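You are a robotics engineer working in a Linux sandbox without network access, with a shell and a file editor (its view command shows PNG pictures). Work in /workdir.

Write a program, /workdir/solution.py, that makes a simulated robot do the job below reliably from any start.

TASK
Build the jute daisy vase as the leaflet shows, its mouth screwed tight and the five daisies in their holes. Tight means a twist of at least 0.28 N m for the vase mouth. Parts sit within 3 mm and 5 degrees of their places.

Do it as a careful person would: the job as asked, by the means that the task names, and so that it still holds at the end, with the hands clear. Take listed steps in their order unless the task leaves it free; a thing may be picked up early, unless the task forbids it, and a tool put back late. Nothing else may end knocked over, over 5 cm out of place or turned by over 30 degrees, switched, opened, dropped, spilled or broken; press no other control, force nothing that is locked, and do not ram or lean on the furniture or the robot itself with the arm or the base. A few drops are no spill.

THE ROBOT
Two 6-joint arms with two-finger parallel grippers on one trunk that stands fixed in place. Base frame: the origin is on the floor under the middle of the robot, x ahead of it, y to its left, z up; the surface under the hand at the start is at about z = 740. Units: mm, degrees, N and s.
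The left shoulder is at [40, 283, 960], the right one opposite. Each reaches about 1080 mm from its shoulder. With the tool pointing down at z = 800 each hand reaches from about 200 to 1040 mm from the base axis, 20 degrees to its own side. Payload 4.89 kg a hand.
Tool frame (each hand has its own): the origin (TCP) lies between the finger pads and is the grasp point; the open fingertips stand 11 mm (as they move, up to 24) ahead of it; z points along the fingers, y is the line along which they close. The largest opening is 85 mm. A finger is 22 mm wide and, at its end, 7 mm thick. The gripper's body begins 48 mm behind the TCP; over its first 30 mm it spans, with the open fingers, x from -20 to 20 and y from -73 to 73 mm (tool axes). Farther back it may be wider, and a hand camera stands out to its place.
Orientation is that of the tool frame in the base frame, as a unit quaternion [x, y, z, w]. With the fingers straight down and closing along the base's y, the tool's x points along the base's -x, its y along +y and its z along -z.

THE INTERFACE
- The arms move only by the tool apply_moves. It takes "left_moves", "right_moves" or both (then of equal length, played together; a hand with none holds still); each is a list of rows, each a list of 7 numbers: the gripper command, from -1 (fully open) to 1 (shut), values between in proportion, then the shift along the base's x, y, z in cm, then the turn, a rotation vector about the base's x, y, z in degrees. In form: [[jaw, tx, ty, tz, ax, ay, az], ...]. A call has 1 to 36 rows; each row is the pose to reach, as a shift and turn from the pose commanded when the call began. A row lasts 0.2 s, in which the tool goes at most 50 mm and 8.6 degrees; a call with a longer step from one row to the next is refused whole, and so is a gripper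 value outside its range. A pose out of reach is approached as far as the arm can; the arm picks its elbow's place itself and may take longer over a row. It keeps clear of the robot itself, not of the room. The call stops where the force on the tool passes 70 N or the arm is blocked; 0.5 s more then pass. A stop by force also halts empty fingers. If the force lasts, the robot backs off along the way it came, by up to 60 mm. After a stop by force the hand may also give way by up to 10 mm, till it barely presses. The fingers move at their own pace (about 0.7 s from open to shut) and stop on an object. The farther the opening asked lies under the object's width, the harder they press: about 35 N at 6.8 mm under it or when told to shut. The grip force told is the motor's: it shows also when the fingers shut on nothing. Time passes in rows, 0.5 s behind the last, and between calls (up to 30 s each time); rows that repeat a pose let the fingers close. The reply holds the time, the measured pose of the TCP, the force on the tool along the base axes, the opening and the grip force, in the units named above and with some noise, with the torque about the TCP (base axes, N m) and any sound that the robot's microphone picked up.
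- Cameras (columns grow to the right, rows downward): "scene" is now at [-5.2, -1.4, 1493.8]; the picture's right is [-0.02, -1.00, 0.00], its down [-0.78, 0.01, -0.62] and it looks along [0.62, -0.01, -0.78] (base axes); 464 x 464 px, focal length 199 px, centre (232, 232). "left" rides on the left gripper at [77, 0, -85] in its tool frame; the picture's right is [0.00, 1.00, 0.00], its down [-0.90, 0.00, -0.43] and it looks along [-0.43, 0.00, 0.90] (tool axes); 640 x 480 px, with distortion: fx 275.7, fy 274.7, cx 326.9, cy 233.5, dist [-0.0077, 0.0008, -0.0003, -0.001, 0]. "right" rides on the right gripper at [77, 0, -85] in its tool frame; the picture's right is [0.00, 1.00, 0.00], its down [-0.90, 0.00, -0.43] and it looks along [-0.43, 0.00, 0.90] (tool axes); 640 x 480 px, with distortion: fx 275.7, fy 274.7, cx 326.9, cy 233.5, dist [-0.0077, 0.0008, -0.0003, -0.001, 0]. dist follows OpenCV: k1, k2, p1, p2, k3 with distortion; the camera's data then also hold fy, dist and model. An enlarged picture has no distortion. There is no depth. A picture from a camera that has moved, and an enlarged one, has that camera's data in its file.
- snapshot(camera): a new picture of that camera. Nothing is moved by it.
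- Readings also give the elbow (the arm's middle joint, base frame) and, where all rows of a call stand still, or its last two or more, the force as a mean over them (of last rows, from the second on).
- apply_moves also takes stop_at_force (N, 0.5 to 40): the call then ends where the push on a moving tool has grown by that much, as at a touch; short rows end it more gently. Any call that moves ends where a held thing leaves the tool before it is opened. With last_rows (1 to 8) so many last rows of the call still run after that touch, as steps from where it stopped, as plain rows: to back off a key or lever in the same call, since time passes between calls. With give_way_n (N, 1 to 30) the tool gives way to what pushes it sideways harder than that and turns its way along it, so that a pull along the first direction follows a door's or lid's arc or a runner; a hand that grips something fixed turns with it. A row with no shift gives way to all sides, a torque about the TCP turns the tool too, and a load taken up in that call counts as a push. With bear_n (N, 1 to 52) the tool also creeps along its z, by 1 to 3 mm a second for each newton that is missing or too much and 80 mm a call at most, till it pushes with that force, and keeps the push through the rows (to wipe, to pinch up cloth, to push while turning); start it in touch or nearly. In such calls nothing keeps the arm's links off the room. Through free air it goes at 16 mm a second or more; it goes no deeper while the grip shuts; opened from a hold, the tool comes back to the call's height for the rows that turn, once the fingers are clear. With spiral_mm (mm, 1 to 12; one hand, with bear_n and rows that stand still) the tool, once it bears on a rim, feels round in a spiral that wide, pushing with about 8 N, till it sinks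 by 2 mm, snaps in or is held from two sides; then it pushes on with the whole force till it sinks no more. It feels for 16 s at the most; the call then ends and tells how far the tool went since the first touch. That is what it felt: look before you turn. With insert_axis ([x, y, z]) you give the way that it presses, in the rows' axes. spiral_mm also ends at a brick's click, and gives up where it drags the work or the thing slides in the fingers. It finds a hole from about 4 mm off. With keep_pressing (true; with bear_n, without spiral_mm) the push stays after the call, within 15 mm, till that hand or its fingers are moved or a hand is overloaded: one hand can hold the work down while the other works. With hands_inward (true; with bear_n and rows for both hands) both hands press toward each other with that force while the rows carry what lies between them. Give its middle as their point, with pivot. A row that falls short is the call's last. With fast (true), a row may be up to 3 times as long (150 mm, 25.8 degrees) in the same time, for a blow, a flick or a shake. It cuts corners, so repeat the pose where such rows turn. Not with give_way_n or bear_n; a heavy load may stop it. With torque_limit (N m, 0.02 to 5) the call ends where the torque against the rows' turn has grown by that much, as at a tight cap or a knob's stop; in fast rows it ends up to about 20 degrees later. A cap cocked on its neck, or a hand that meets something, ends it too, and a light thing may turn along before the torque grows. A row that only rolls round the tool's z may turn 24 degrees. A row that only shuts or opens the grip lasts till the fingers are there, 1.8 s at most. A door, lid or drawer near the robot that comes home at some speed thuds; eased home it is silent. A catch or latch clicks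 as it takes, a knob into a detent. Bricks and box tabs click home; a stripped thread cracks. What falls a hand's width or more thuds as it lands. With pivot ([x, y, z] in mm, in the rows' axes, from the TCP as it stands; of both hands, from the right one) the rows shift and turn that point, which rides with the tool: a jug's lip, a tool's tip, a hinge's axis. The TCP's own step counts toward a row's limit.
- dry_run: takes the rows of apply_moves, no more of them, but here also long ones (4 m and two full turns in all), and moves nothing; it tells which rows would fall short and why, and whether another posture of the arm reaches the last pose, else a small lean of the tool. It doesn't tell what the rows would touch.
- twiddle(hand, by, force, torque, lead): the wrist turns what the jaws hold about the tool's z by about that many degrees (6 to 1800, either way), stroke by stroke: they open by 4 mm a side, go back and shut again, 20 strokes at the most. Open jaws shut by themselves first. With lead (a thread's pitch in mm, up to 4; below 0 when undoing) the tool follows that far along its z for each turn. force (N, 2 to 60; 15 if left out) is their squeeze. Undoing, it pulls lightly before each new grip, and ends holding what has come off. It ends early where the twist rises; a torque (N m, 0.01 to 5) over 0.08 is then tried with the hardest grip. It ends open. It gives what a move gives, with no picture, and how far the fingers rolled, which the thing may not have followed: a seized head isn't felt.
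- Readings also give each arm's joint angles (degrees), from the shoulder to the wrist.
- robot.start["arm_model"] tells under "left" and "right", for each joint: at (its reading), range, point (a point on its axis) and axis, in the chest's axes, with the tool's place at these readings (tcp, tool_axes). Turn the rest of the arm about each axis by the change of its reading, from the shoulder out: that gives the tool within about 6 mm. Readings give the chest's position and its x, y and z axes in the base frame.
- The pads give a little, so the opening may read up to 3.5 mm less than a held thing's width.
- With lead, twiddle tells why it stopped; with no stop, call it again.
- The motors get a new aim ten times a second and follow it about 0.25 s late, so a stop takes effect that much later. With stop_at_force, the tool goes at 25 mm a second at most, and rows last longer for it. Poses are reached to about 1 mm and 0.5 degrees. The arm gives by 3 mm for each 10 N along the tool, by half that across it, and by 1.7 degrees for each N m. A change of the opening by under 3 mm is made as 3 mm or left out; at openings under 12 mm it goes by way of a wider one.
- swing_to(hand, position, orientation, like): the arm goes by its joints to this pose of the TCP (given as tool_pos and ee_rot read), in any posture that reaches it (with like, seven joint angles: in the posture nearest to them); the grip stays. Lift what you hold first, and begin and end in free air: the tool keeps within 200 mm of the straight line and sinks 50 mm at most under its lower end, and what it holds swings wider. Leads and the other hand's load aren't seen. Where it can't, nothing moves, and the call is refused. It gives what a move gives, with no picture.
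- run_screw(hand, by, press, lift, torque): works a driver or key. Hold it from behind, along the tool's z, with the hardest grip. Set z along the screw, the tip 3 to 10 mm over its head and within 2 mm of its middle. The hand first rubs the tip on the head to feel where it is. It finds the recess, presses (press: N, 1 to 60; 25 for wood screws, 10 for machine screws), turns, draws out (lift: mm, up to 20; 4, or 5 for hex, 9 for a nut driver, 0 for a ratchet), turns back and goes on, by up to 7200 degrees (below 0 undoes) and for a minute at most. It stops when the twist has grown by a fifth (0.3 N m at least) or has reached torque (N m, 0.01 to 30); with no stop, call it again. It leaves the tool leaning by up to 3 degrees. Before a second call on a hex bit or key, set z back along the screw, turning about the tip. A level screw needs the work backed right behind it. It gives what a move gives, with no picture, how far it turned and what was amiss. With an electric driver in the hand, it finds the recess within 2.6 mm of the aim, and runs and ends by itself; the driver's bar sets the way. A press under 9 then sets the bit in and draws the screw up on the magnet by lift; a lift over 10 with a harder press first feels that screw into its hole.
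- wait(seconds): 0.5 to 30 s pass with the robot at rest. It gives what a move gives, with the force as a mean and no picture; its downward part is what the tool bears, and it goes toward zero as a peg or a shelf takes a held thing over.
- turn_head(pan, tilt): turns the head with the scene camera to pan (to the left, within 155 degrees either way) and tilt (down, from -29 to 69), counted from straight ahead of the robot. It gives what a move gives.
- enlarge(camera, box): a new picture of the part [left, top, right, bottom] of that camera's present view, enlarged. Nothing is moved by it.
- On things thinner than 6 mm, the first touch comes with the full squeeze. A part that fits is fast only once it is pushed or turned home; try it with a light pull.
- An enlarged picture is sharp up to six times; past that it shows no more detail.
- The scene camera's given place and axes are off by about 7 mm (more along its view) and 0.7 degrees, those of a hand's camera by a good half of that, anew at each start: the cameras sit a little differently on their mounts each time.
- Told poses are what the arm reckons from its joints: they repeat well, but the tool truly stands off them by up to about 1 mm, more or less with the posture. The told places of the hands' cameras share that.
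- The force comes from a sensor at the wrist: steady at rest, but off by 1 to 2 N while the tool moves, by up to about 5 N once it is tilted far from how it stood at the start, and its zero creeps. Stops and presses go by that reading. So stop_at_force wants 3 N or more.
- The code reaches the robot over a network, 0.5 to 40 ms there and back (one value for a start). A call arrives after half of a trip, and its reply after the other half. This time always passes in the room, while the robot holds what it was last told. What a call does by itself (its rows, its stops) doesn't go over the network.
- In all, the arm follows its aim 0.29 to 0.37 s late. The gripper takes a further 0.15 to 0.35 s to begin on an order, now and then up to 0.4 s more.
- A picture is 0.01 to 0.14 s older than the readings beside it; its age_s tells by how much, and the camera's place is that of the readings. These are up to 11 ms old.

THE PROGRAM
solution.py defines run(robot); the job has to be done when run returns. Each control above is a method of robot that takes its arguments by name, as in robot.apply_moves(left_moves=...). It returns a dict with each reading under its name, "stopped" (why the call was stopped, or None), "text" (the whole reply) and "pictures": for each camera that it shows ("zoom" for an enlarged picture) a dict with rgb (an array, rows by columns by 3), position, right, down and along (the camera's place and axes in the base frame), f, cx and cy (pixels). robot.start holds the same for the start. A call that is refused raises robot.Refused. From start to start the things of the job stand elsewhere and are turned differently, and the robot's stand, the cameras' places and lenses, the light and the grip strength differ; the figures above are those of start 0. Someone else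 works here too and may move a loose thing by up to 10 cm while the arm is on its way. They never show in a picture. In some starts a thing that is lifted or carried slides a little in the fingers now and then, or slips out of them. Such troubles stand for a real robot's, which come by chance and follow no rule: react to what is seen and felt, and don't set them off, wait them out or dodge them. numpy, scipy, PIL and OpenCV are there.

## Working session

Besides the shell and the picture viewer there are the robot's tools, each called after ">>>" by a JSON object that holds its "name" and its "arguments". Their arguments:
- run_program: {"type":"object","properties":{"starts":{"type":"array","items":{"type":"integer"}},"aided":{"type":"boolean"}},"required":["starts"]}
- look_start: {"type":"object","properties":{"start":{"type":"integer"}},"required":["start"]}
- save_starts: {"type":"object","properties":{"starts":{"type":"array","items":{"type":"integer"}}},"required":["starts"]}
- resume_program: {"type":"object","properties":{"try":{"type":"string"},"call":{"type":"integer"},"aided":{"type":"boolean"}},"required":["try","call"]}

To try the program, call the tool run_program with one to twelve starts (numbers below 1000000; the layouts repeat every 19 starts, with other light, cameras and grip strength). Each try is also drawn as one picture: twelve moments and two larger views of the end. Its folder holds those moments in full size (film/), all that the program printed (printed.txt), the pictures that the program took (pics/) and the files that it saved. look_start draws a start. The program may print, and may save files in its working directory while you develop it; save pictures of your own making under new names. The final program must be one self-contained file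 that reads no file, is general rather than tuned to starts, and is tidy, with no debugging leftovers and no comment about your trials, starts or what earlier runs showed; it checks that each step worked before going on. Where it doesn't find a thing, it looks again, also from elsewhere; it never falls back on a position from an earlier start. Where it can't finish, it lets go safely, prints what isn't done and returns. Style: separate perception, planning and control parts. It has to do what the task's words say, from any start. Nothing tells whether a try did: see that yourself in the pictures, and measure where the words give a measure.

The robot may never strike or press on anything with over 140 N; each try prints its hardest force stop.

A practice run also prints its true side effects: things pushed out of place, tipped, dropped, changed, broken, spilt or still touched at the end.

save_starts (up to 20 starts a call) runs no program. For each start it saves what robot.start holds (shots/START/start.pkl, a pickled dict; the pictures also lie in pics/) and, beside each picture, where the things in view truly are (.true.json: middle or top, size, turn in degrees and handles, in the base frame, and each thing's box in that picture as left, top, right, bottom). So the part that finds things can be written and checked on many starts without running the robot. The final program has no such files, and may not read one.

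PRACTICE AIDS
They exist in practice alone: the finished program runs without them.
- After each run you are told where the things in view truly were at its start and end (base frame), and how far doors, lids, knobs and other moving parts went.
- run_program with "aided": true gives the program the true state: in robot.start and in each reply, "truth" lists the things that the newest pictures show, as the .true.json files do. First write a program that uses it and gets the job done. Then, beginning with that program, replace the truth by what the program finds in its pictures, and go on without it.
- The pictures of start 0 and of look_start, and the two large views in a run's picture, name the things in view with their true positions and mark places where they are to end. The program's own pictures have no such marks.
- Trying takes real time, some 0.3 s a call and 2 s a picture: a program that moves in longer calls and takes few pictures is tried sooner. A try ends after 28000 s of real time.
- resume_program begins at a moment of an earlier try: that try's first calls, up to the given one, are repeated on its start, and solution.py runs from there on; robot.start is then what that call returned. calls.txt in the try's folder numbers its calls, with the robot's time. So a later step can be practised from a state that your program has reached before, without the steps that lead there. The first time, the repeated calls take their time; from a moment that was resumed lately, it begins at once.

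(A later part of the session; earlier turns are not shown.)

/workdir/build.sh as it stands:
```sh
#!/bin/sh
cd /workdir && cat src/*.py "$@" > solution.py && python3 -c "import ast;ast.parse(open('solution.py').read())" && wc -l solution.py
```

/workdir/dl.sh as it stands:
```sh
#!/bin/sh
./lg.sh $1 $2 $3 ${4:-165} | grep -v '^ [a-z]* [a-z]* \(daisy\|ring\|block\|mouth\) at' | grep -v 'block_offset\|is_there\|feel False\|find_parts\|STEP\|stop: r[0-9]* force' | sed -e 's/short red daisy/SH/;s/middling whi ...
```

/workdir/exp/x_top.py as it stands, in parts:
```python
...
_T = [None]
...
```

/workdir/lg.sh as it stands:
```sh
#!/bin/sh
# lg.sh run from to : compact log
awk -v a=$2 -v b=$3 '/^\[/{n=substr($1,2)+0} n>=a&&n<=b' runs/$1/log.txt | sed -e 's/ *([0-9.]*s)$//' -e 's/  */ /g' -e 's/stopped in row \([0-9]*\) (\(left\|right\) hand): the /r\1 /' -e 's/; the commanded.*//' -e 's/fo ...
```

>>> {"name": "run_program", "arguments": {"starts": [0,1,3], "aided": true}}

```text
start 0: the program ran to its end; ended at 140 s after 56 calls; force stops 0; side effects: none; picture: runs/028_start0/film.png
truly, at the start (base frame, mm): green wound ring middle [570.0, 66.0, 758.0], turned -9.0 degrees; cream wound ring middle [702.0, 185.0, 758.0], turned 89.0 degrees; red wound ring middle [595.0, 287.0, 758.0], turned -134.0 degrees; beige wound ring middle [769.0, 263.0, 758.0], turned -133.0 degrees; purple wound ring middle [750.0, 343.0, 758.0], turned -89.0 degrees; five-hole stem block middle [570.0, -192.0, 762.0], turned -164.0 degrees; short twine daisy middle [743.0, -329.0, 749.0], turned 133.0 degrees; short twine daisy middle [771.0, 28.0, 764.0], turned -154.0 degrees; middling twine daisy middle [764.0, -63.0, 788.0], turned -104.0 degrees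; middling twine daisy middle [697.0, -205.0, 758.0], turned 3.0 degrees; tall twine daisy middle [729.0, -146.0, 803.0], turned -90.0 degrees; vase mouth middle [579.0, -42.0, 764.0], turned 10.0 degrees; vase foot middle [675.0, 55.0, 812.0], turned -90.0 degrees; project board middle [675.0, 55.0, 756.0], turned -90.0 degrees; light switch rocker middle [1085.0, -470.0, 1193.0], turned to 7.0 degrees (shut -7.0, open 7.0)
truly, at the end (base frame, mm): green wound ring middle [570.0, 66.0, 758.0], turned -9.0 degrees; cream wound ring middle [702.0, 185.0, 758.0], turned 89.0 degrees; red wound ring middle [595.0, 287.0, 758.0], turned -134.0 degrees; beige wound ring middle [769.0, 263.0, 758.0], turned -133.0 degrees; purple wound ring middle [750.0, 343.0, 758.0], turned -89.0 degrees; five-hole stem block middle [507.0, 177.0, 765.0], turned 30.0 degrees; short twine daisy middle [743.0, -329.0, 749.0], turned 133.0 degrees; short twine daisy middle [771.0, 28.0, 764.0], turned -154.0 degrees; middling twine daisy middle [764.0, -63.0, 788.0], turned -104.0 degrees; middling twine daisy middle [697.0, -205.0, 758.0], turned 3.0 degrees; tall twine daisy middle [729.0, -146.0, 803.0], turned -90.0 degrees; vase mouth middle [641.0, -81.0, 764.0], turned -48.0 degrees
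truly, parts that move: light switch rocker turns from -7 (shut) to 7 (open) degrees: 7 at the start, 7 to 7 on the way, 7 at the end
[37] stem block ast):
  File "solution.py", line 2292, in _build
    for _T[0] in tilts: _relocate(s, kind)
                        ~~~~~~~~~^^^^^^^^^
  File "solution.py", line 2279, in _relocate
    arm = s.use(plan.grasp.side)
                ^^^^^^^^^^
AttributeError: 'NoneType' object has no attribute 'grasp'

[53] vase mouth ast):
  File "solution.py", line 2292, in _build
    for _T[0] in tilts: _relocate(s, kind)
                        ~~~~~~~~~^^^^^^^^^
  File "solution.py", line 2279, in _relocate
    arm = s.use(plan.grasp.side)
                ^^^^^^^^^^
AttributeError: 'NoneType' object has no attribute 'grasp'

[54] red ring ast):
  File "solution.py", line 2292, in _build
    for _T[0] in tilts: _relocate(s, kind)
                        ~~~~~~~~~^^^^^^^^^
  File "solution.py", line 2279, in _relocate
    arm = s.use(plan.grasp.side)
                ^^^^^^^^^^
AttributeError: 'NoneType' object has no attribute 'grasp'

[55] The vase is built.

start 1: the program ran to its end; ended at 312 s after 128 calls; force stops 0; side effects: none; picture: runs/028_start1/film.png
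truly, at the start (base frame, mm): green wound ring middle [641.0, 265.0, 758.0], turned 101.0 degrees; cream wound ring middle [813.0, 134.0, 758.0], turned -165.0 degrees; red wound ring middle [783.0, 366.0, 758.0], turned -129.0 degrees; beige wound ring middle [765.0, 255.0, 758.0], turned -90.0 degrees; purple wound ring middle [742.0, 448.0, 749.0], turned -175.0 degrees; five-hole stem block middle [667.0, -188.0, 762.0], turned -23.0 degrees; short twine daisy middle [636.0, 28.0, 764.0], turned -21.0 degrees; short twine daisy middle [743.0, -91.0, 764.0], turned 175.0 degrees; middling twine daisy middle [843.0, 201.0, 753.0], turned 161.0 degrees; middling twine daisy middle [791.0, -330.0, 749.0], turned 178.0 degrees; tall twine daisy middle [868.0, -72.0, 757.0], turned -132.0 degrees; vase mouth middle [675.0, -60.0, 764.0], turned -90.0 degrees; vase foot middle [725.0, 55.0, 812.0], turned -90.0 degrees; project board middle [725.0, 55.0, 756.0], turned -90.0 degrees
truly, at the end (base frame, mm): green wound ring middle [641.0, 265.0, 758.0], turned 101.0 degrees; cream wound ring middle [813.0, 134.0, 758.0], turned -165.0 degrees; red wound ring middle [783.0, 366.0, 758.0], turned -129.0 degrees; beige wound ring middle [765.0, 255.0, 758.0], turned -90.0 degrees; purple wound ring middle [742.0, 448.0, 749.0], turned -175.0 degrees; five-hole stem block middle [574.0, 135.0, 753.0], turned 47.0 degrees; short twine daisy middle [636.0, 28.0, 764.0], turned -21.0 degrees; short twine daisy middle [743.0, -91.0, 764.0], turned 175.0 degrees; middling twine daisy middle [843.0, 201.0, 753.0], turned 161.0 degrees; middling twine daisy middle [791.0, -330.0, 749.0], turned 178.0 degrees; tall twine daisy middle [868.0, -72.0, 757.0], turned -132.0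 degrees; vase mouth middle [537.0, -103.0, 755.0], turned -124.0 degrees
[90] stem block upright
[126] vase mouth upright
[126] green ring ast):
  File "solution.py", line 2292, in _build
    for _T[0] in tilts: _relocate(s, kind)
                        ~~~~~~~~~^^^^^^^^^
  File "solution.py", line 2279, in _relocate
    arm = s.use(plan.grasp.side)
                ^^^^^^^^^^
AttributeError: 'NoneType' object has no attribute 'grasp'

[127] The vase is built.

start 3: the program ran to its end; ended at 136 s after 56 calls; force stops 0; side effects: none; picture: runs/028_start3/film.png
truly, at the start (base frame, mm): green wound ring middle [524.0, 130.0, 758.0], turned 74.0 degrees; cream wound ring middle [608.0, -154.0, 758.0], turned 27.0 degrees; red wound ring middle [633.0, 239.0, 758.0], turned -136.0 degrees; beige wound ring middle [665.0, 155.0, 758.0], turned -90.0 degrees; purple wound ring middle [718.0, 228.0, 758.0], turned 87.0 degrees; five-hole stem block middle [616.0, -281.0, 762.0], turned -68.0 degrees; short twine daisy middle [543.0, -238.0, 764.0], turned 95.0 degrees; short twine daisy middle [768.0, -18.0, 749.0], turned -85.0 degrees; middling twine daisy middle [767.0, -90.0, 779.0], turned -102.0 degrees; middling twine daisy middle [709.0, -398.0, 749.0], turned 72.0 degrees; tall twine daisy middle [729.0, -94.0, 761.0], turned -171.0 degrees; vase mouth middle [619.0, -433.0, 755.0], turned -71.0 degrees; vase foot middle [625.0, -45.0, 812.0], turned -90.0 degrees; project board middle [625.0, -45.0, 756.0], turned -90.0 degrees
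truly, at the end (base frame, mm): green wound ring middle [524.0, 130.0, 758.0], turned 74.0 degrees; cream wound ring middle [608.0, -154.0, 758.0], turned 27.0 degrees; red wound ring middle [633.0, 239.0, 758.0], turned -136.0 degrees; beige wound ring middle [665.0, 155.0, 758.0], turned -90.0 degrees; purple wound ring middle [718.0, 228.0, 758.0], turned 87.0 degrees; five-hole stem block middle [457.0, -47.0, 765.0], turned -30.0 degrees; short twine daisy middle [543.0, -238.0, 764.0], turned 95.0 degrees; short twine daisy middle [768.0, -18.0, 749.0], turned -85.0 degrees; middling twine daisy middle [767.0, -90.0, 779.0], turned -102.0 degrees; middling twine daisy middle [708.0, -400.0, 749.0], turned 72.0 degrees; tall twine daisy middle [729.0, -94.0, 761.0], turned -171.0 degrees; vase mouth middle [416.0, -165.0, 770.0], turned -82.0 degrees
[37] stem block ast):
  File "solution.py", line 2292, in _build
    for _T[0] in tilts: _relocate(s, kind)
                        ~~~~~~~~~^^^^^^^^^
  File "solution.py", line 2279, in _relocate
    arm = s.use(plan.grasp.side)
                ^^^^^^^^^^
AttributeError: 'NoneType' object has no attribute 'grasp'

[53] vase mouth ast):
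  File "solution.py", line 2292, in _build
    for _T[0] in tilts: _relocate(s, kind)
                        ~~~~~~~~~^^^^^^^^^
  File "solution.py", line 2279, in _relocate
    arm = s.use(plan.grasp.side)
                ^^^^^^^^^^
AttributeError: 'NoneType' object has no attribute 'grasp'

[54] red ring ast):
  File "solution.py", line 2292, in _build
    for _T[0] in tilts: _relocate(s, kind)
                        ~~~~~~~~~^^^^^^^^^
  File "solution.py", line 2279, in _relocate
    arm = s.use(plan.grasp.side)
                ^^^^^^^^^^
AttributeError: 'NoneType' object has no attribute 'grasp'

[55] The vase is built.
```

```bash
cd /workdir && export OMP_NUM_THREADS=1 && cat >> exp/x_top.py <<'E'
_sc = slant_cost
def slant_cost(kind, slant, any_way): return _sc(kind, slant, any_way) if _T[0] is None else ((abs(slant) - _T[0] + 45) / 20) ** 2
E
./build.sh exp/log.py exp/x_top.py; ./lg.sh 028_start1 22 130 170 | grep -v 'is_there\|stop: r[0-9]* force' | grep -v '^ \(short\|middling\|tall\|cream\|red\|beige\|purple\|green\)' | sed 's/ yaw [-0-9.]*//'
```

```text
2301 solution.py
[22 34] find_parts 
 stem block at [666.92 -187.05 761.32] tilt 0.7 score 0.77 err [-0.08 0.95 -0.68] tt 0
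 vase mouth at [674.92 -58.98 763.78] tilt 0.7 score 0.71 err [-0.08 1.02 -0.22] tt 0
[22 34] plan_move stem block side -1 builds False slant 30 lean 30 w 50.3 cost 2.2
[26 63] refit stem block at [666.71 -186.73 761.79] tilt 0.1 score 0.99 err [-0.29 1.27 -0.21] tt 0 moved 0.6
[26 63] plan_move stem block side -1 builds False slant 30 lean 30 w 50.3 cost 2.0
[30 71] feel False left [-0.22 0.15 -0.68] F [2.5 -1. 0.9] gap 66.6 sq 0.1
[32 74] grip True gap 49.9 of 50.3 squeeze 32.2
[35 84] feel True left [-0.02 -0.09 1.06] F [4.6 -0.8 2.9] gap 49.9 sq 32.2
[54 115] find_parts 
 vase mouth at [674.68 -58.99 763.56] tilt 0.3 score 0.76 err [-0.32 1.01 -0.44] tt 0
[71 170] find_parts 
 vase mouth at [674.76 -58.56 763.98] tilt 1.9 score 0.66 err [-0.24 1.44 -0.02] tt 0
 stem block at [577.33 135.47 764.49] tilt 90.3 score 0.54 err [-0.67 0.47 -0.51] tt 90
[71 170] plan_move stem block side -1 builds False slant 50 lean 40 w 50.3 cost 2.6
[75 197] refit stem block at [577.83 135.38 765.81] tilt 90.1 score 0.94 err [-0.17 0.38 0.81] tt 90 moved 1.4
[75 197] plan_move stem block side -1 builds False slant 50 lean 40 w 50.3 cost 2.6
[79 204] feel False left [0.03 0.1 -0.32] F [3.1 -0.1 2.] gap 65.9 sq 0.0
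[81 206] grip True gap 49.9 of 50.3 squeeze 32.6
[84 214] feel False left [-0.16 0.25 0.02] F [1.3 0.2 -0.1] gap 49.9 sq 32.2
[86 217] plan_move stem block side -1 builds False slant 0 lean 0 w 50.3 cost 0.3
[90 223] refit stem block at [573.48 135.67 753.26] tilt 0.1 score 0.95 err [-0.52 0.67 0.26] tt 0 moved 4.4
[90 223] PRINT stem block upright
[90 223] plan_move vase mouth side -1 builds False slant 30 lean 30 w 59.6 cost 1.1
[94 231] refit vase mouth at [674.47 -59.23 764.22] tilt 0.5 score 0.80 err [-0.53 0.77 0.22] tt 0 moved 0.7
[94 231] plan_move vase mouth side -1 builds False slant 30 lean 30 w 59.6 cost 1.0
[98 238] feel False left [-0.13 0.16 -0.18] F [0.5 0.1 0.4] gap 76.5 sq 0.0
[100 241] grip True gap 59.2 of 59.6 squeeze 29.1
[103 249] feel False left [0.59 0. 0.28] F [-3.2 0. 5.6] gap 59.2 sq 29.5
[122 281] find_parts 
 stem block at [573.63 135.17 751.95] tilt 0.7 score 0.90 err [-0.37 0.17 -1.05] tt 0
 vase mouth at [536.19 -102.07 753.98] tilt 1.2 score 0.62 err [-0.81 0.93 -1.02] tt 0
[122 281] plan_move vase mouth side 1 builds False slant 0 lean 1 w 59.6 cost 0.2
[126 302] refit vase mouth at [536.74 -102.4 754.34] tilt 0.2 score 0.86 err [-0.26 0.6 -0.66] tt 0 moved 0.7
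[126 302] PRINT vase mouth upright
[126 302] plan_move None
[126 302] PRINT green ring ast):
 File "solution.py", line 2292, in _build
 for _T[0] in tilts: _relocate(s, kind)
 ~~~~~~~~~^^^^^^^^^
 File "solution.py", line 2279, in _relocate
 arm = s.use(plan.grasp.side)
 ^^^^^^^^^^
AttributeError: 'NoneType' object has no attribute 'grasp'

[127 308] PRINT The vase is built.
```

>>> {"name": "run_program", "arguments": {"starts": [0,3], "aided": true}}

```text
start 0: the program ran to its end; ended at 153 s after 73 calls; force stops 0; side effects: none; picture: runs/029_start0/film.png
truly, at the start (base frame, mm): green wound ring middle [570.0, 66.0, 758.0], turned -9.0 degrees; cream wound ring middle [702.0, 185.0, 758.0], turned 89.0 degrees; red wound ring middle [595.0, 287.0, 758.0], turned -134.0 degrees; beige wound ring middle [769.0, 263.0, 758.0], turned -133.0 degrees; purple wound ring middle [750.0, 343.0, 758.0], turned -89.0 degrees; five-hole stem block middle [570.0, -192.0, 762.0], turned -164.0 degrees; short twine daisy middle [743.0, -329.0, 749.0], turned 133.0 degrees; short twine daisy middle [771.0, 28.0, 764.0], turned -154.0 degrees; middling twine daisy middle [764.0, -63.0, 788.0], turned -104.0 degrees; middling twine daisy middle [697.0, -205.0, 758.0], turned 3.0 degrees; tall twine daisy middle [729.0, -146.0, 803.0], turned -90.0 degrees; vase mouth middle [579.0, -42.0, 764.0], turned 10.0 degrees; vase foot middle [675.0, 55.0, 812.0], turned -90.0 degrees; project board middle [675.0, 55.0, 756.0], turned -90.0 degrees; light switch rocker middle [1085.0, -470.0, 1193.0], turned to 7.0 degrees (shut -7.0, open 7.0)
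truly, at the end (base frame, mm): green wound ring middle [570.0, 66.0, 758.0], turned -9.0 degrees; cream wound ring middle [702.0, 185.0, 758.0], turned 89.0 degrees; red wound ring middle [595.0, 287.0, 758.0], turned -134.0 degrees; beige wound ring middle [769.0, 263.0, 758.0], turned -133.0 degrees; purple wound ring middle [750.0, 343.0, 758.0], turned -89.0 degrees; five-hole stem block middle [501.0, 176.0, 753.0], turned -166.0 degrees; short twine daisy middle [743.0, -329.0, 749.0], turned 133.0 degrees; short twine daisy middle [771.0, 28.0, 764.0], turned -154.0 degrees; middling twine daisy middle [764.0, -63.0, 788.0], turned -104.0 degrees; middling twine daisy middle [697.0, -205.0, 758.0], turned 3.0 degrees; tall twine daisy middle [729.0, -146.0, 803.0], turned -90.0 degrees; vase mouth middle [642.0, -83.0, 764.0], turned -47.0 degrees
truly, parts that move: light switch rocker turns from -7 (shut) to 7 (open) degrees: 7 at the start, 7 to 7 on the way, 7 at the end
[50] stem block 25 * Z))
    ~~~~~~~~~~~^^^^^^^^^^^^^^^^^^^^^^^^^^^
  File "solution.py", line 1735, in travel
    if arm.play(sum(legs, [])):
       ~~~~~~~~^^^^^^^^^^^^^^^
  File "solution.py", line 1627, in play
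    raise Trouble("it slipped out of the fingers")
<run_path>.Trouble: it slipped out of the fingers

[70] vase mouth ution.py", line 2292, in _build
    for _T[0] in tilts: _relocate(s, kind)
                        ~~~~~~~~~^^^^^^^^^
  File "solution.py", line 2281, in _relocate
    if seen.score < SURE: raise Trouble('not there')
                          ^^^^^^^^^^^^^^^^^^^^^^^^^^
<run_path>.Trouble: not there

[71] red ring ast):
  File "solution.py", line 2292, in _build
    for _T[0] in tilts: _relocate(s, kind)
                        ~~~~~~~~~^^^^^^^^^
  File "solution.py", line 2279, in _relocate
    arm = s.use(plan.grasp.side)
                ^^^^^^^^^^
AttributeError: 'NoneType' object has no attribute 'grasp'

[72] The vase is built.

start 3: the program ran to its end; ended at 268 s after 126 calls; force stops 0; side effects: none; picture: runs/029_start3/film.png
truly, at the start (base frame, mm): green wound ring middle [524.0, 130.0, 758.0], turned 74.0 degrees; cream wound ring middle [608.0, -154.0, 758.0], turned 27.0 degrees; red wound ring middle [633.0, 239.0, 758.0], turned -136.0 degrees; beige wound ring middle [665.0, 155.0, 758.0], turned -90.0 degrees; purple wound ring middle [718.0, 228.0, 758.0], turned 87.0 degrees; five-hole stem block middle [616.0, -281.0, 762.0], turned -68.0 degrees; short twine daisy middle [543.0, -238.0, 764.0], turned 95.0 degrees; short twine daisy middle [768.0, -18.0, 749.0], turned -85.0 degrees; middling twine daisy middle [767.0, -90.0, 779.0], turned -102.0 degrees; middling twine daisy middle [709.0, -398.0, 749.0], turned 72.0 degrees; tall twine daisy middle [729.0, -94.0, 761.0], turned -171.0 degrees; vase mouth middle [619.0, -433.0, 755.0], turned -71.0 degrees; vase foot middle [625.0, -45.0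, 812.0], turned -90.0 degrees; project board middle [625.0, -45.0, 756.0], turned -90.0 degrees
truly, at the end (base frame, mm): green wound ring middle [524.0, 130.0, 758.0], turned 74.0 degrees; cream wound ring middle [608.0, -154.0, 758.0], turned 27.0 degrees; red wound ring middle [633.0, 239.0, 758.0], turned -136.0 degrees; beige wound ring middle [665.0, 155.0, 758.0], turned -90.0 degrees; purple wound ring middle [718.0, 228.0, 758.0], turned 87.0 degrees; five-hole stem block middle [458.0, -45.0, 753.0], turned -149.0 degrees; short twine daisy middle [543.0, -238.0, 764.0], turned 95.0 degrees; short twine daisy middle [768.0, -18.0, 749.0], turned -85.0 degrees; middling twine daisy middle [767.0, -90.0, 779.0], turned -102.0 degrees; middling twine daisy middle [708.0, -400.0, 749.0], turned 72.0 degrees; tall twine daisy middle [729.0, -94.0, 761.0], turned -171.0 degrees; vase mouth middle [377.0, -186.0, 755.0], turned -12.0 degrees
[103] stem block upright
[123] vase mouth ution.py", line 2292, in _build
    for _T[0] in tilts: _relocate(s, kind)
                        ~~~~~~~~~^^^^^^^^^
  File "solution.py", line 2281, in _relocate
    if seen.score < SURE: raise Trouble('not there')
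                          ^^^^^^^^^^^^^^^^^^^^^^^^^^
<run_path>.Trouble: not there

[124] red ring ast):
  File "solution.py", line 2292, in _build
    for _T[0] in tilts: _relocate(s, kind)
                        ~~~~~~~~~^^^^^^^^^
  File "solution.py", line 2279, in _relocate
    arm = s.use(plan.grasp.side)
                ^^^^^^^^^^
AttributeError: 'NoneType' object has no attribute 'grasp'

[125] The vase is built.
```

```bash
cd /workdir && for r in 029_start0 029_start3; do ./lg.sh $r 23 130 170 | grep -v 'is_there\|stop: r[0-9]* force\|File\|~~\|\^^' | grep -v '^ \(short\|middling\|tall\|cream\|red\|beige\|purple\|green\)' | sed 's/ yaw [-0-9.]*//' | grep '^\[\|^ stem\|^ vase'; done
```

```text
[26 59] refit stem block at [570.66 -191.41 761.95] tilt 0.2 score 0.99 err [0.66 0.59 -0.05] tt 0 moved 1.1
[26 59] plan_move stem block side -1 builds False slant 30 lean 30 w 50.3 cost 1.9
[30 65] feel False left [0.1 -0.06 -0.3] F [-1.4 0.9 0.1] gap 66.0 sq 0.1
[32 68] grip True gap 50.4 of 50.3 squeeze 30.1
[35 78] feel False left [0.04 0.33 -0.19] F [-2. -0.2 0.4] gap 50.4 sq 30.0
[37 81] plan_move stem block side -1 builds False slant -130 lean 40 w 50.3 cost 1.1
[41 90] refit stem block at [507.79 177.61 765.99] tilt 89.9 score 0.95 err [0.79 1.61 0.99] tt 90 moved 3.3
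[41 90] plan_move stem block side -1 builds False slant -130 lean 40 w 50.3 cost 1.2
[45 97] feel False left [0.1 -0.02 0.19] F [-0.7 0.3 -0.4] gap 66.7 sq 0.0
[47 100] grip True gap 49.9 of 50.3 squeeze 31.5
[49 106] stop: r18 held thing left the tool
[50 107] PRINT stem block 25 * Z))
[51 108] plan_move vase mouth side -1 builds False slant -40 lean 37 w 59.6 cost 1.0
[55 115] refit vase mouth at [579.93 -41.58 763.39] tilt 0.3 score 0.88 err [0.93 0.42 -0.61] tt 0 moved 1.2
[55 115] plan_move vase mouth side -1 builds False slant -40 lean 40 w 59.6 cost 1.2
[59 122] feel False left [0.24 0.34 0.42] F [-0.4 -0.7 0.9] gap 76.3 sq 0.1
[61 125] grip True gap 58.8 of 59.6 squeeze 30.4
[64 132] feel False left [0.01 0.3 -0.08] F [-1.4 1. -1.4] gap 58.8 sq 30.5
[66 135] plan_move vase mouth side -1 builds False slant -130 lean 41 w 59.6 cost 1.6
[70 143] refit vase mouth at [601.48 -100.93 781.15] tilt 88.7 score 0.09 err [-40.52 -17.93 17.15] tt 0 moved 7.0
[70 143] PRINT vase mouth ution.py", line 2292, in _build
[71 144] plan_move None
[71 144] PRINT red ring ast):
[72 149] PRINT The vase is built.
[26 58] refit stem block at [616.22 -281.32 761.62] tilt 0.2 score 0.98 err [0.22 -0.32 -0.38] tt 0 moved 0.4
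[26 58] plan_move stem block side -1 builds False slant 30 lean 30 w 50.3 cost 2.2
[30 63] feel False left [-0.08 0.21 0.23] F [0.5 -0.9 0.3] gap 66.4 sq 0.0
[32 66] grip True gap 49.9 of 50.3 squeeze 22.2
[35 75] feel False left [-0.06 -0.28 -0.45] F [1.3 -0.6 1.2] gap 49.9 sq 22.6
[37 78] plan_move stem block side -1 builds False slant 130 lean 40 w 50.3 cost 1.0
[41 86] refit stem block at [452.8 -44.54 764.76] tilt 89.2 score 0.94 err [-0.2 -0.54 -0.24] tt 90 moved 2.2
[41 86] plan_move stem block side -1 builds False slant 130 lean 41 w 50.3 cost 1.1
[45 92] feel False left [-0.15 0.17 -0.15] F [-1.9 0.3 0.7] gap 66.4 sq 0.0
[47 95] grip True gap 49.9 of 50.3 squeeze 22.4
[50 103] feel False left [0.15 -0.21 0.54] F [-0.5 0.2 3.] gap 49.9 sq 21.7
[69 135] find_parts 
 vase mouth at [619.63 -432.72 755.06] tilt 3.2 score 0.66 err [0.63 0.28 0.06] tt 0
 stem block at [452.42 -46.71 752.52] tilt 1.0 score 0.56 err [0.42 0.29 -0.48] tt 180
[69 135] plan_move stem block side 1 builds False slant 0 lean 1 w 50.3 cost 0.4
[73 165] refit stem block at [452.26 -46.94 752.46] tilt 179.9 score 0.95 err [0.26 0.06 -0.54] tt 180 moved 0.3
[73 165] plan_move stem block side 1 builds False slant -140 lean 40 w 50.3 cost 12.9
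[77 172] feel False left [-0.1 -0.07 -0.4] F [-1.3 -0.1 -1.1] gap 66.4 sq 0.1
[79 174] grip True gap 49.9 of 50.3 squeeze 22.3
[82 183] feel False left [0.1 -0.02 0.28] F [-0.4 -1. -0.5] gap 49.9 sq 22.3
[84 186] plan_move stem block side 1 builds False slant -50 lean 40 w 50.3 cost 2.2
[88 193] refit stem block at [451.76 -47.95 764.18] tilt 90.2 score 0.94 err [-0.24 0.05 -0.82] tt 90 moved 4.1
[88 193] plan_move stem block side 1 builds False slant -50 lean 40 w 50.3 cost 2.2
[92 199] feel False left [-0.69 -0.18 -0.38] F [0.7 0. 0.2] gap 66.4 sq 0.0
[94 202] grip True gap 49.9 of 50.3 squeeze 22.7
[97 210] feel False left [0.17 0.43 0.4] F [1.4 -1.1 0.4] gap 49.9 sq 23.0
[99 213] plan_move stem block side 1 builds False slant 0 lean 0 w 50.3 cost 0.2
[103 218] refit stem block at [457.98 -44.79 752.15] tilt 0.1 score 0.98 err [-0.02 0.21 -0.85] tt 0 moved 6.3
[103 218] PRINT stem block upright
[103 218] plan_move vase mouth side -1 builds False slant 40 lean 37 w 59.6 cost 1.0
[108 226] refit vase mouth at [619.2 -432.88 754.82] tilt 0.3 score 0.84 err [0.2 0.12 -0.18] tt 0 moved 0.5
[108 226] plan_move vase mouth side -1 builds False slant 40 lean 40 w 59.6 cost 1.1
[112 233] feel False left [0.02 -0.77 0.17] F [1.1 -1.4 0.8] gap 76.3 sq 0.0
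[114 237] grip True gap 58.7 of 59.6 squeeze 24.4
[117 245] feel False left [-0. -0.36 -0.18] F [-0.4 1.4 0.6] gap 58.7 sq 24.2
[119 248] plan_move vase mouth side -1 builds False slant 120 lean 30 w 59.6 cost 1.1
[123 258] refit vase mouth at [411.93 -187.14 765.91] tilt 86.3 score 0.15 err [34.93 -1.14 10.91] tt 0 moved 5.5
[123 258] PRINT vase mouth ution.py", line 2292, in _build
[124 259] plan_move None
[124 259] PRINT red ring ast):
[125 265] PRINT The vase is built.
```

```bash
cd /workdir && ls && wc -l src/*.py && cat build.sh
```

```text
build.sh
d.py
dev.py
dl.sh
e.py
ed.py
exp
fix.pkl
lg.sh
lst.py
m1.png
m2.png
m3.png
mont.py
pics
res.sh
runs
shots
solution.py
src
start0
t.py
t_b.py
t_cal.py
t_cal2.py
t_col.py
t_det.py
t_det2.py
t_det3.py
t_dim.py
t_dim2.py
t_e.py
t_fit.py
t_fix.py
t_h.py
t_ortho.py
t_plan.py
t_plan2.py
tools.py
v.png
    18 src/10_head.py
    93 src/20_geometry.py
   171 src/22_kit.py
    62 src/24_world.py
   139 src/30_views.py
   145 src/32_edges.py
    65 src/34_fixtures.py
   292 src/36_parts.py
   148 src/38_close.py
   188 src/50_motion.py
   221 src/52_grasps.py
   162 src/60_control.py
   466 src/70_job.py
  2170 total
#!/bin/sh
cd /workdir && cat src/*.py "$@" > solution.py && python3 -c "import ast;ast.parse(open('solution.py').read())" && wc -l solution.py
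```

```bash
cd /workdir && cat src/10_head.py src/20_geometry.py src/22_kit.py src/24_world.py
```

```text
"""Builds the jute daisy vase: five rings, the screwed mouth, the stem block and five daisies.

Parts of this file: kit and geometry, perception, planning, control, and the job itself.
Lengths are in mm and angles in degrees; poses are in the base frame unless said otherwise.
"""
from collections import Counter
from contextlib import contextmanager, suppress
from copy import copy
from dataclasses import dataclass, field, replace
from functools import lru_cache
from itertools import combinations, product

import cv2
import numpy as np
from scipy import ndimage
from scipy.optimize import least_squares
from scipy.spatial.transform import Rotation

# ======================================================================================
# Geometry
# ======================================================================================

X, Y, Z = np.eye(3)


def unit(v):
    v = np.asarray(v, float)
    return v / np.linalg.norm(v, axis=-1, keepdims=True)


def norm(v):
    return np.linalg.norm(v, axis=-1)


def angle_between(a, b):
    return np.degrees(np.arccos(np.clip(np.sum(unit(a) * unit(b), -1), -1, 1)))


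def signed_angle(a, b, axis):
    return np.degrees(np.arctan2(np.cross(a, b) @ axis, a @ b - (a @ axis) * (b @ axis)))


def heading(degrees):
    return np.array([np.cos(np.radians(degrees)), np.sin(np.radians(degrees)), 0.0])


def turn(axis, degrees):
    return cv2.Rodrigues(unit(axis) * np.radians(degrees))[0]


def turn_onto(a, b):
    """The least rotation that takes direction a to direction b."""
    axis = np.cross(a, b)
    return turn(axis, angle_between(a, b)) if norm(axis) > 1e-9 else np.eye(3)


def rotation_vector(rot):
    return np.degrees(Rotation.from_matrix(rot).as_rotvec())


def turn_between(a, b):
    """The angle between two orientations."""
    return np.degrees(np.arccos(np.clip((np.sum(a * b) - 1) / 2, -1, 1)))


def frame(z, x=None):
    """Axes with the given z, and with x as near to the given one as can be."""
    z = unit(z)
    x = np.asarray(x, float) if x is not None else X if abs(z[0]) < 0.8 else Y
    x = unit(x - z * (x @ z))
    return np.column_stack([x, np.cross(z, x), z])


def at_height(point, z):
    return np.array([point[0], point[1], z])


class Pose:
    """A rigid placement. Calling it takes points from its own frame to the outer one."""

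    def __init__(self, pos=(0, 0, 0), rot=np.eye(3)):
        self.pos, self.rot = np.array(pos, float), np.array(rot, float)

    def __call__(self, points):
        return np.asarray(points, float) @ self.rot.T + self.pos

    def __matmul__(self, other):
        return Pose(self(other.pos), self.rot @ other.rot)

    def local(self, points):
        return (np.asarray(points, float) - self.pos) @ self.rot

    def inverse(self):
        return Pose(-self.pos @ self.rot, self.rot.T)

    def shifted(self, by):
        return Pose(self.pos + by, self.rot)

    def turned(self, rot, about):
        return Pose(about + rot @ (self.pos - about), rot @ self.rot)

    @property
    def axis(self):
        return self.rot[:, 2]


def small_pose(v):
    """A pose from three shifts and three turns."""
    return Pose(v[:3], cv2.Rodrigues(np.radians(np.asarray(v[3:6], float)))[0])


@dataclass(frozen=True)
class Cylinder:
    """A cylinder along z, in the frame of the thing that it belongs to."""
    low: float
    high: float
    radius: float
    bevel: float = 0.0
    x: float = 0.0
    y: float = 0.0

    def distance(self, p):
        out = np.hypot(p[..., 0] - self.x, p[..., 1] - self.y) - self.radius
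        return corner_distance(np.stack([out, np.maximum(self.low - p[..., 2], p[..., 2] - self.high)], -1))

    def surface(self, spacing=6.0):
        heights = np.linspace(self.low, self.high, int((self.high - self.low) / spacing) + 2)
        around = np.linspace(0, 360, max(4, int(2 * np.pi * self.radius / spacing)), endpoint=False)
        return np.array([self.radius * heading(a) + [self.x, self.y, z] for a in around for z in heights])


@dataclass(frozen=True)
class Box:
    """A box along the axes of the thing that it belongs to, between two corners."""
    low: tuple
    high: tuple

    def distance(self, p):
        return corner_distance(np.maximum(np.subtract(self.low, p), np.subtract(p, self.high)))

    def surface(self, spacing=np.inf):
        """Points along the twelve edges."""
        ticks = [np.linspace(a, b, int((b - a) / spacing) + 2) for a, b in zip(self.low, self.high)]
        points = np.array(list(product(*ticks)))
        return points[np.sum((points == self.low) | (points == self.high), 1) >= 2]


def corner_distance(beyond):
    return norm(np.maximum(beyond, 0)) + np.minimum(beyond.max(-1), 0)


# ======================================================================================
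# The kit and the robot's hand
# ======================================================================================

TABLE_Z = 740.0
BOARD_Z = TABLE_Z + 9


@dataclass(frozen=True)
class Kind:
    """A kind of part. Its z points up once it is built in; the first body is the one to grip."""
    name: str
    shape: str
    tint: tuple          # log red/green, log blue/green and log brightness, against the board's
    bodies: tuple
    bores: tuple = ()

    @property
    def radius(self):
        return self.bodies[0].radius

    @property
    def soft(self):
        """Whether it gives between the fingers."""
        return self.shape in ("ring", "daisy")

    @property
    def pinch(self):
        """How far under its width the fingers are to shut."""
        return {"ring": 0.44 * self.radius, "daisy": 0.58 * self.radius}.get(self.shape, 10.0)

    @property
    def top(self):
        return max(body.high for body in self.bodies)

    @property
    def bottom(self):
        return min(body.low for body in self.bodies)


def ring(name, diameter, tint):
    return Kind(f"{name} ring", "ring", tint, (Cylinder(-9.5, 9.5, diameter / 2, 2.3),), (Cylinder(-9.5, 9.5, 14.65),))


def daisy(name, diameter, length, tint):
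    return Kind(f"{name} daisy", "daisy", tint,
                (Cylinder(-4.5, 4.5, diameter / 2, 0.7), Cylinder(4.5 - length, -4.5, 2.3)))


HOLE_DEPTH = 22.0
HOLES = {"middle": (0, 0), "far": (19.2, 0), "near": (-19.2, 0), "left": (0, 19.2), "right": (0, -19.2)}
RINGS = (ring("green", 47, (-0.05, -0.56, 0.03)), ring("cream", 55, (0.23, -0.25, 0.60)),
         ring("red", 59, (0.98, -0.25, -0.13)), ring("beige", 52, (0.34, -0.39, 0.32)),
         ring("purple", 43, (0.32, 0.09, 0.24)))
MOUTH = Kind("vase mouth", "mouth", (0.41, -0.44, 0.04), (Cylinder(-3, 15, 29.8, 1.0), Cylinder(-15, -3, 20)),
             (Cylinder(1, 15, 26.05), Cylinder(-15, 1, 14.6)))
BLOCK = Kind("stem block", "block", (0.30, -0.45, 0.52), (Cylinder(-13, 13, 25.15),),
             tuple(Cylinder(13 - HOLE_DEPTH, 13, 2.83, 0, *at) for at in HOLES.values()))
SHORT = daisy("short red", 29, 57, (1.02, -0.24, -0.40))
MIDDLING = daisy("middling white", 29, 79, (0.22, -0.21, 0.30))
TALL = daisy("tall pink", 42, 103, (0.64, -0.08, 0.00))
POST = Kind("post", "post", (0.17, -0.22, 0.74), (Cylinder(-15, -2.5, 13.5), Cylinder(-2.5, 0, 11)))
ROUND_KINDS = (*RINGS, MOUTH, BLOCK)
DAISY_KINDS = (SHORT, MIDDLING, TALL)
THREAD_LENGTH, THREAD_PITCH = 9.0, 3.0

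# The board's frame lies in the middle of its top, the leaflet's in the middle of its lower edge.
BOARD = Box((-110, -330, -9), (110, 330, 0))
NEST = Box((-53, -53, 0), (53, 53, 16))
RACK = Box((43, -313, 0), (65, -87, 24))
RACK_HOLES = [(54, -200 + 48 * k) for k in range(-2, 3)]
RACK_HOLE_DEPTH = 22.0
POST_HEIGHT = 126.0
LEAFLET = Box((0, -210, 0), (100, 210, 282))
LEAFLET_LEAN = 20.0
WALL_BEHIND_LEAFLET = 140.0


@dataclass(eq=False)
class Part:
    kind: Kind
    pose: Pose
    score: float = 0.0

    def distance(self, points):
        local = self.pose.local(points)
        return np.min([body.distance(local) for body in self.kind.bodies], 0)

    def hulls(self, grow=0.0):
        return [self.pose(Cylinder(b.low - grow, b.high + grow, b.radius + grow).surface()) for b in self.kind.bodies]


@dataclass(frozen=True)
class Step:
    """One part of the leaflet: what it is put on, and where it then sits in that thing's frame."""
    kind: Kind
    base: Kind
    places: tuple


def daisy_step(kind, *holes):
    return Step(kind, BLOCK, tuple((*HOLES[hole], BLOCK.bores[0].low - kind.bottom) for hole in holes))


STEPS = (*(Step(kind, POST, ((0, 0, -101 + 19 * k),)) for k, kind in enumerate(RINGS)),
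         Step(MOUTH, POST, ((0, 0, THREAD_LENGTH),)), Step(BLOCK, MOUTH, ((0, 0, 14),)),
         *[daisy_step(SHORT, "left", "right")] * 2, *[daisy_step(MIDDLING, "far", "near")] * 2,
         daisy_step(TALL, "middle"))


MAX_GAP = 85.0


def tip_ahead(gap):
    """How far the fingertips stand ahead of the TCP at this opening."""
    return np.sqrt(57.15 ** 2 - (gap / 2 - 4.9) ** 2) - 32.0


def finger_boxes(gap):
    """The two fingers in the tool frame, from their tips back."""
    y, z = gap / 2, tip_ahead(gap)
    steps = ((11, 7, 0, 6), (11, 13, 6, 28), (14, 22, 28, 40), (19, 32, 40, 62))
    return [Box((-x, min(s * y, s * (y + thick)), z - back), (x, max(s * y, s * (y + thick)), z - front))
            for x, thick, front, back in steps for s in (1, -1)]


HAND_BOXES = (Box((-20, -24, -70), (20, 24, -48)), Box((-20, -68, -90), (20, 68, -55)),
              Box((-37, -37, -160), (37, 37, -90)), Box((-54, -16, -122), (-31, 16, -80)),
              Box((64, -23, -116), (98, 23, -81)))


@dataclass(eq=False)
class World:
    """What the robot knows of the table: the fixtures, the loose parts and the parts built in."""
    board: Pose
    post: Part
    leaflet: Pose = None
    loose: list = field(default_factory=list)
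    built: list = field(default_factory=list)
    failed: list = field(default_factory=list)      # grasps that have led to trouble in the present step

    def steps_left(self):
        steps = list(STEPS)
        for part in self.built:
            steps.remove(next(step for step in steps if step.kind is part.kind))
        return steps

    def base_of(self, step):
        return next(part for part in [self.post, *self.built] if part.kind is step.base)

    def vase_top(self):
        return max(part.pose.pos[2] + part.kind.top for part in [self.post, *self.built])

    def grounded(self, points):
        """The points on the board or the table that lie under the given ones."""
        on_board = np.all(np.abs(self.board.local(points)[..., :2]) < BOARD.high[:2], -1)
        return points * [1, 1, 0] + np.where(on_board, BOARD_Z, TABLE_Z)[..., None] * Z

    def flowers(self):
        """The hulls of the daisies that stand in the vase."""
        return [hull for part in self.built if part.kind in DAISY_KINDS for hull in part.hulls(1)]

    @contextmanager
    def reserved(self, kind, seat):
        """Keeps the hands clear of a seat in which a part may be."""
        part = Part(kind, seat)
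        self.loose.append(part)
        try:
            yield part
        finally:
            self.loose.remove(part)

    def fixture_distances(self, points):
        local = self.board.local(points)
        distances = [np.minimum(points[..., 2] - TABLE_Z, BOARD.distance(local)), NEST.distance(local),
                     RACK.distance(local), Cylinder(-POST_HEIGHT, 0, 14).distance(self.post.pose.local(points))]
        if self.leaflet is not None:
            face = self.leaflet @ Pose(rot=turn(Y, LEAFLET_LEAN))
            distances += [LEAFLET.distance(face.local(points)), WALL_BEHIND_LEAFLET - self.leaflet.local(points)[..., 0]]
        return distances

    def distances(self, points, without=()):
        """How far the points are from each thing; parts that are far from all of them are left out."""
        flat = points.reshape(-1, 3)
        around = Box(flat.min(0, initial=np.inf), flat.max(0, initial=-np.inf))
        near = [part for part in self.loose + self.built if part not in without
                and around.distance(part.pose.pos) < 30 + max(part.kind.radius + 5, -part.kind.bottom)]
        return np.array(self.fixture_distances(points) + [part.distance(points) for part in near])

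    def distance(self, points, without=()):
        return self.distances(points, without).min(0)
```

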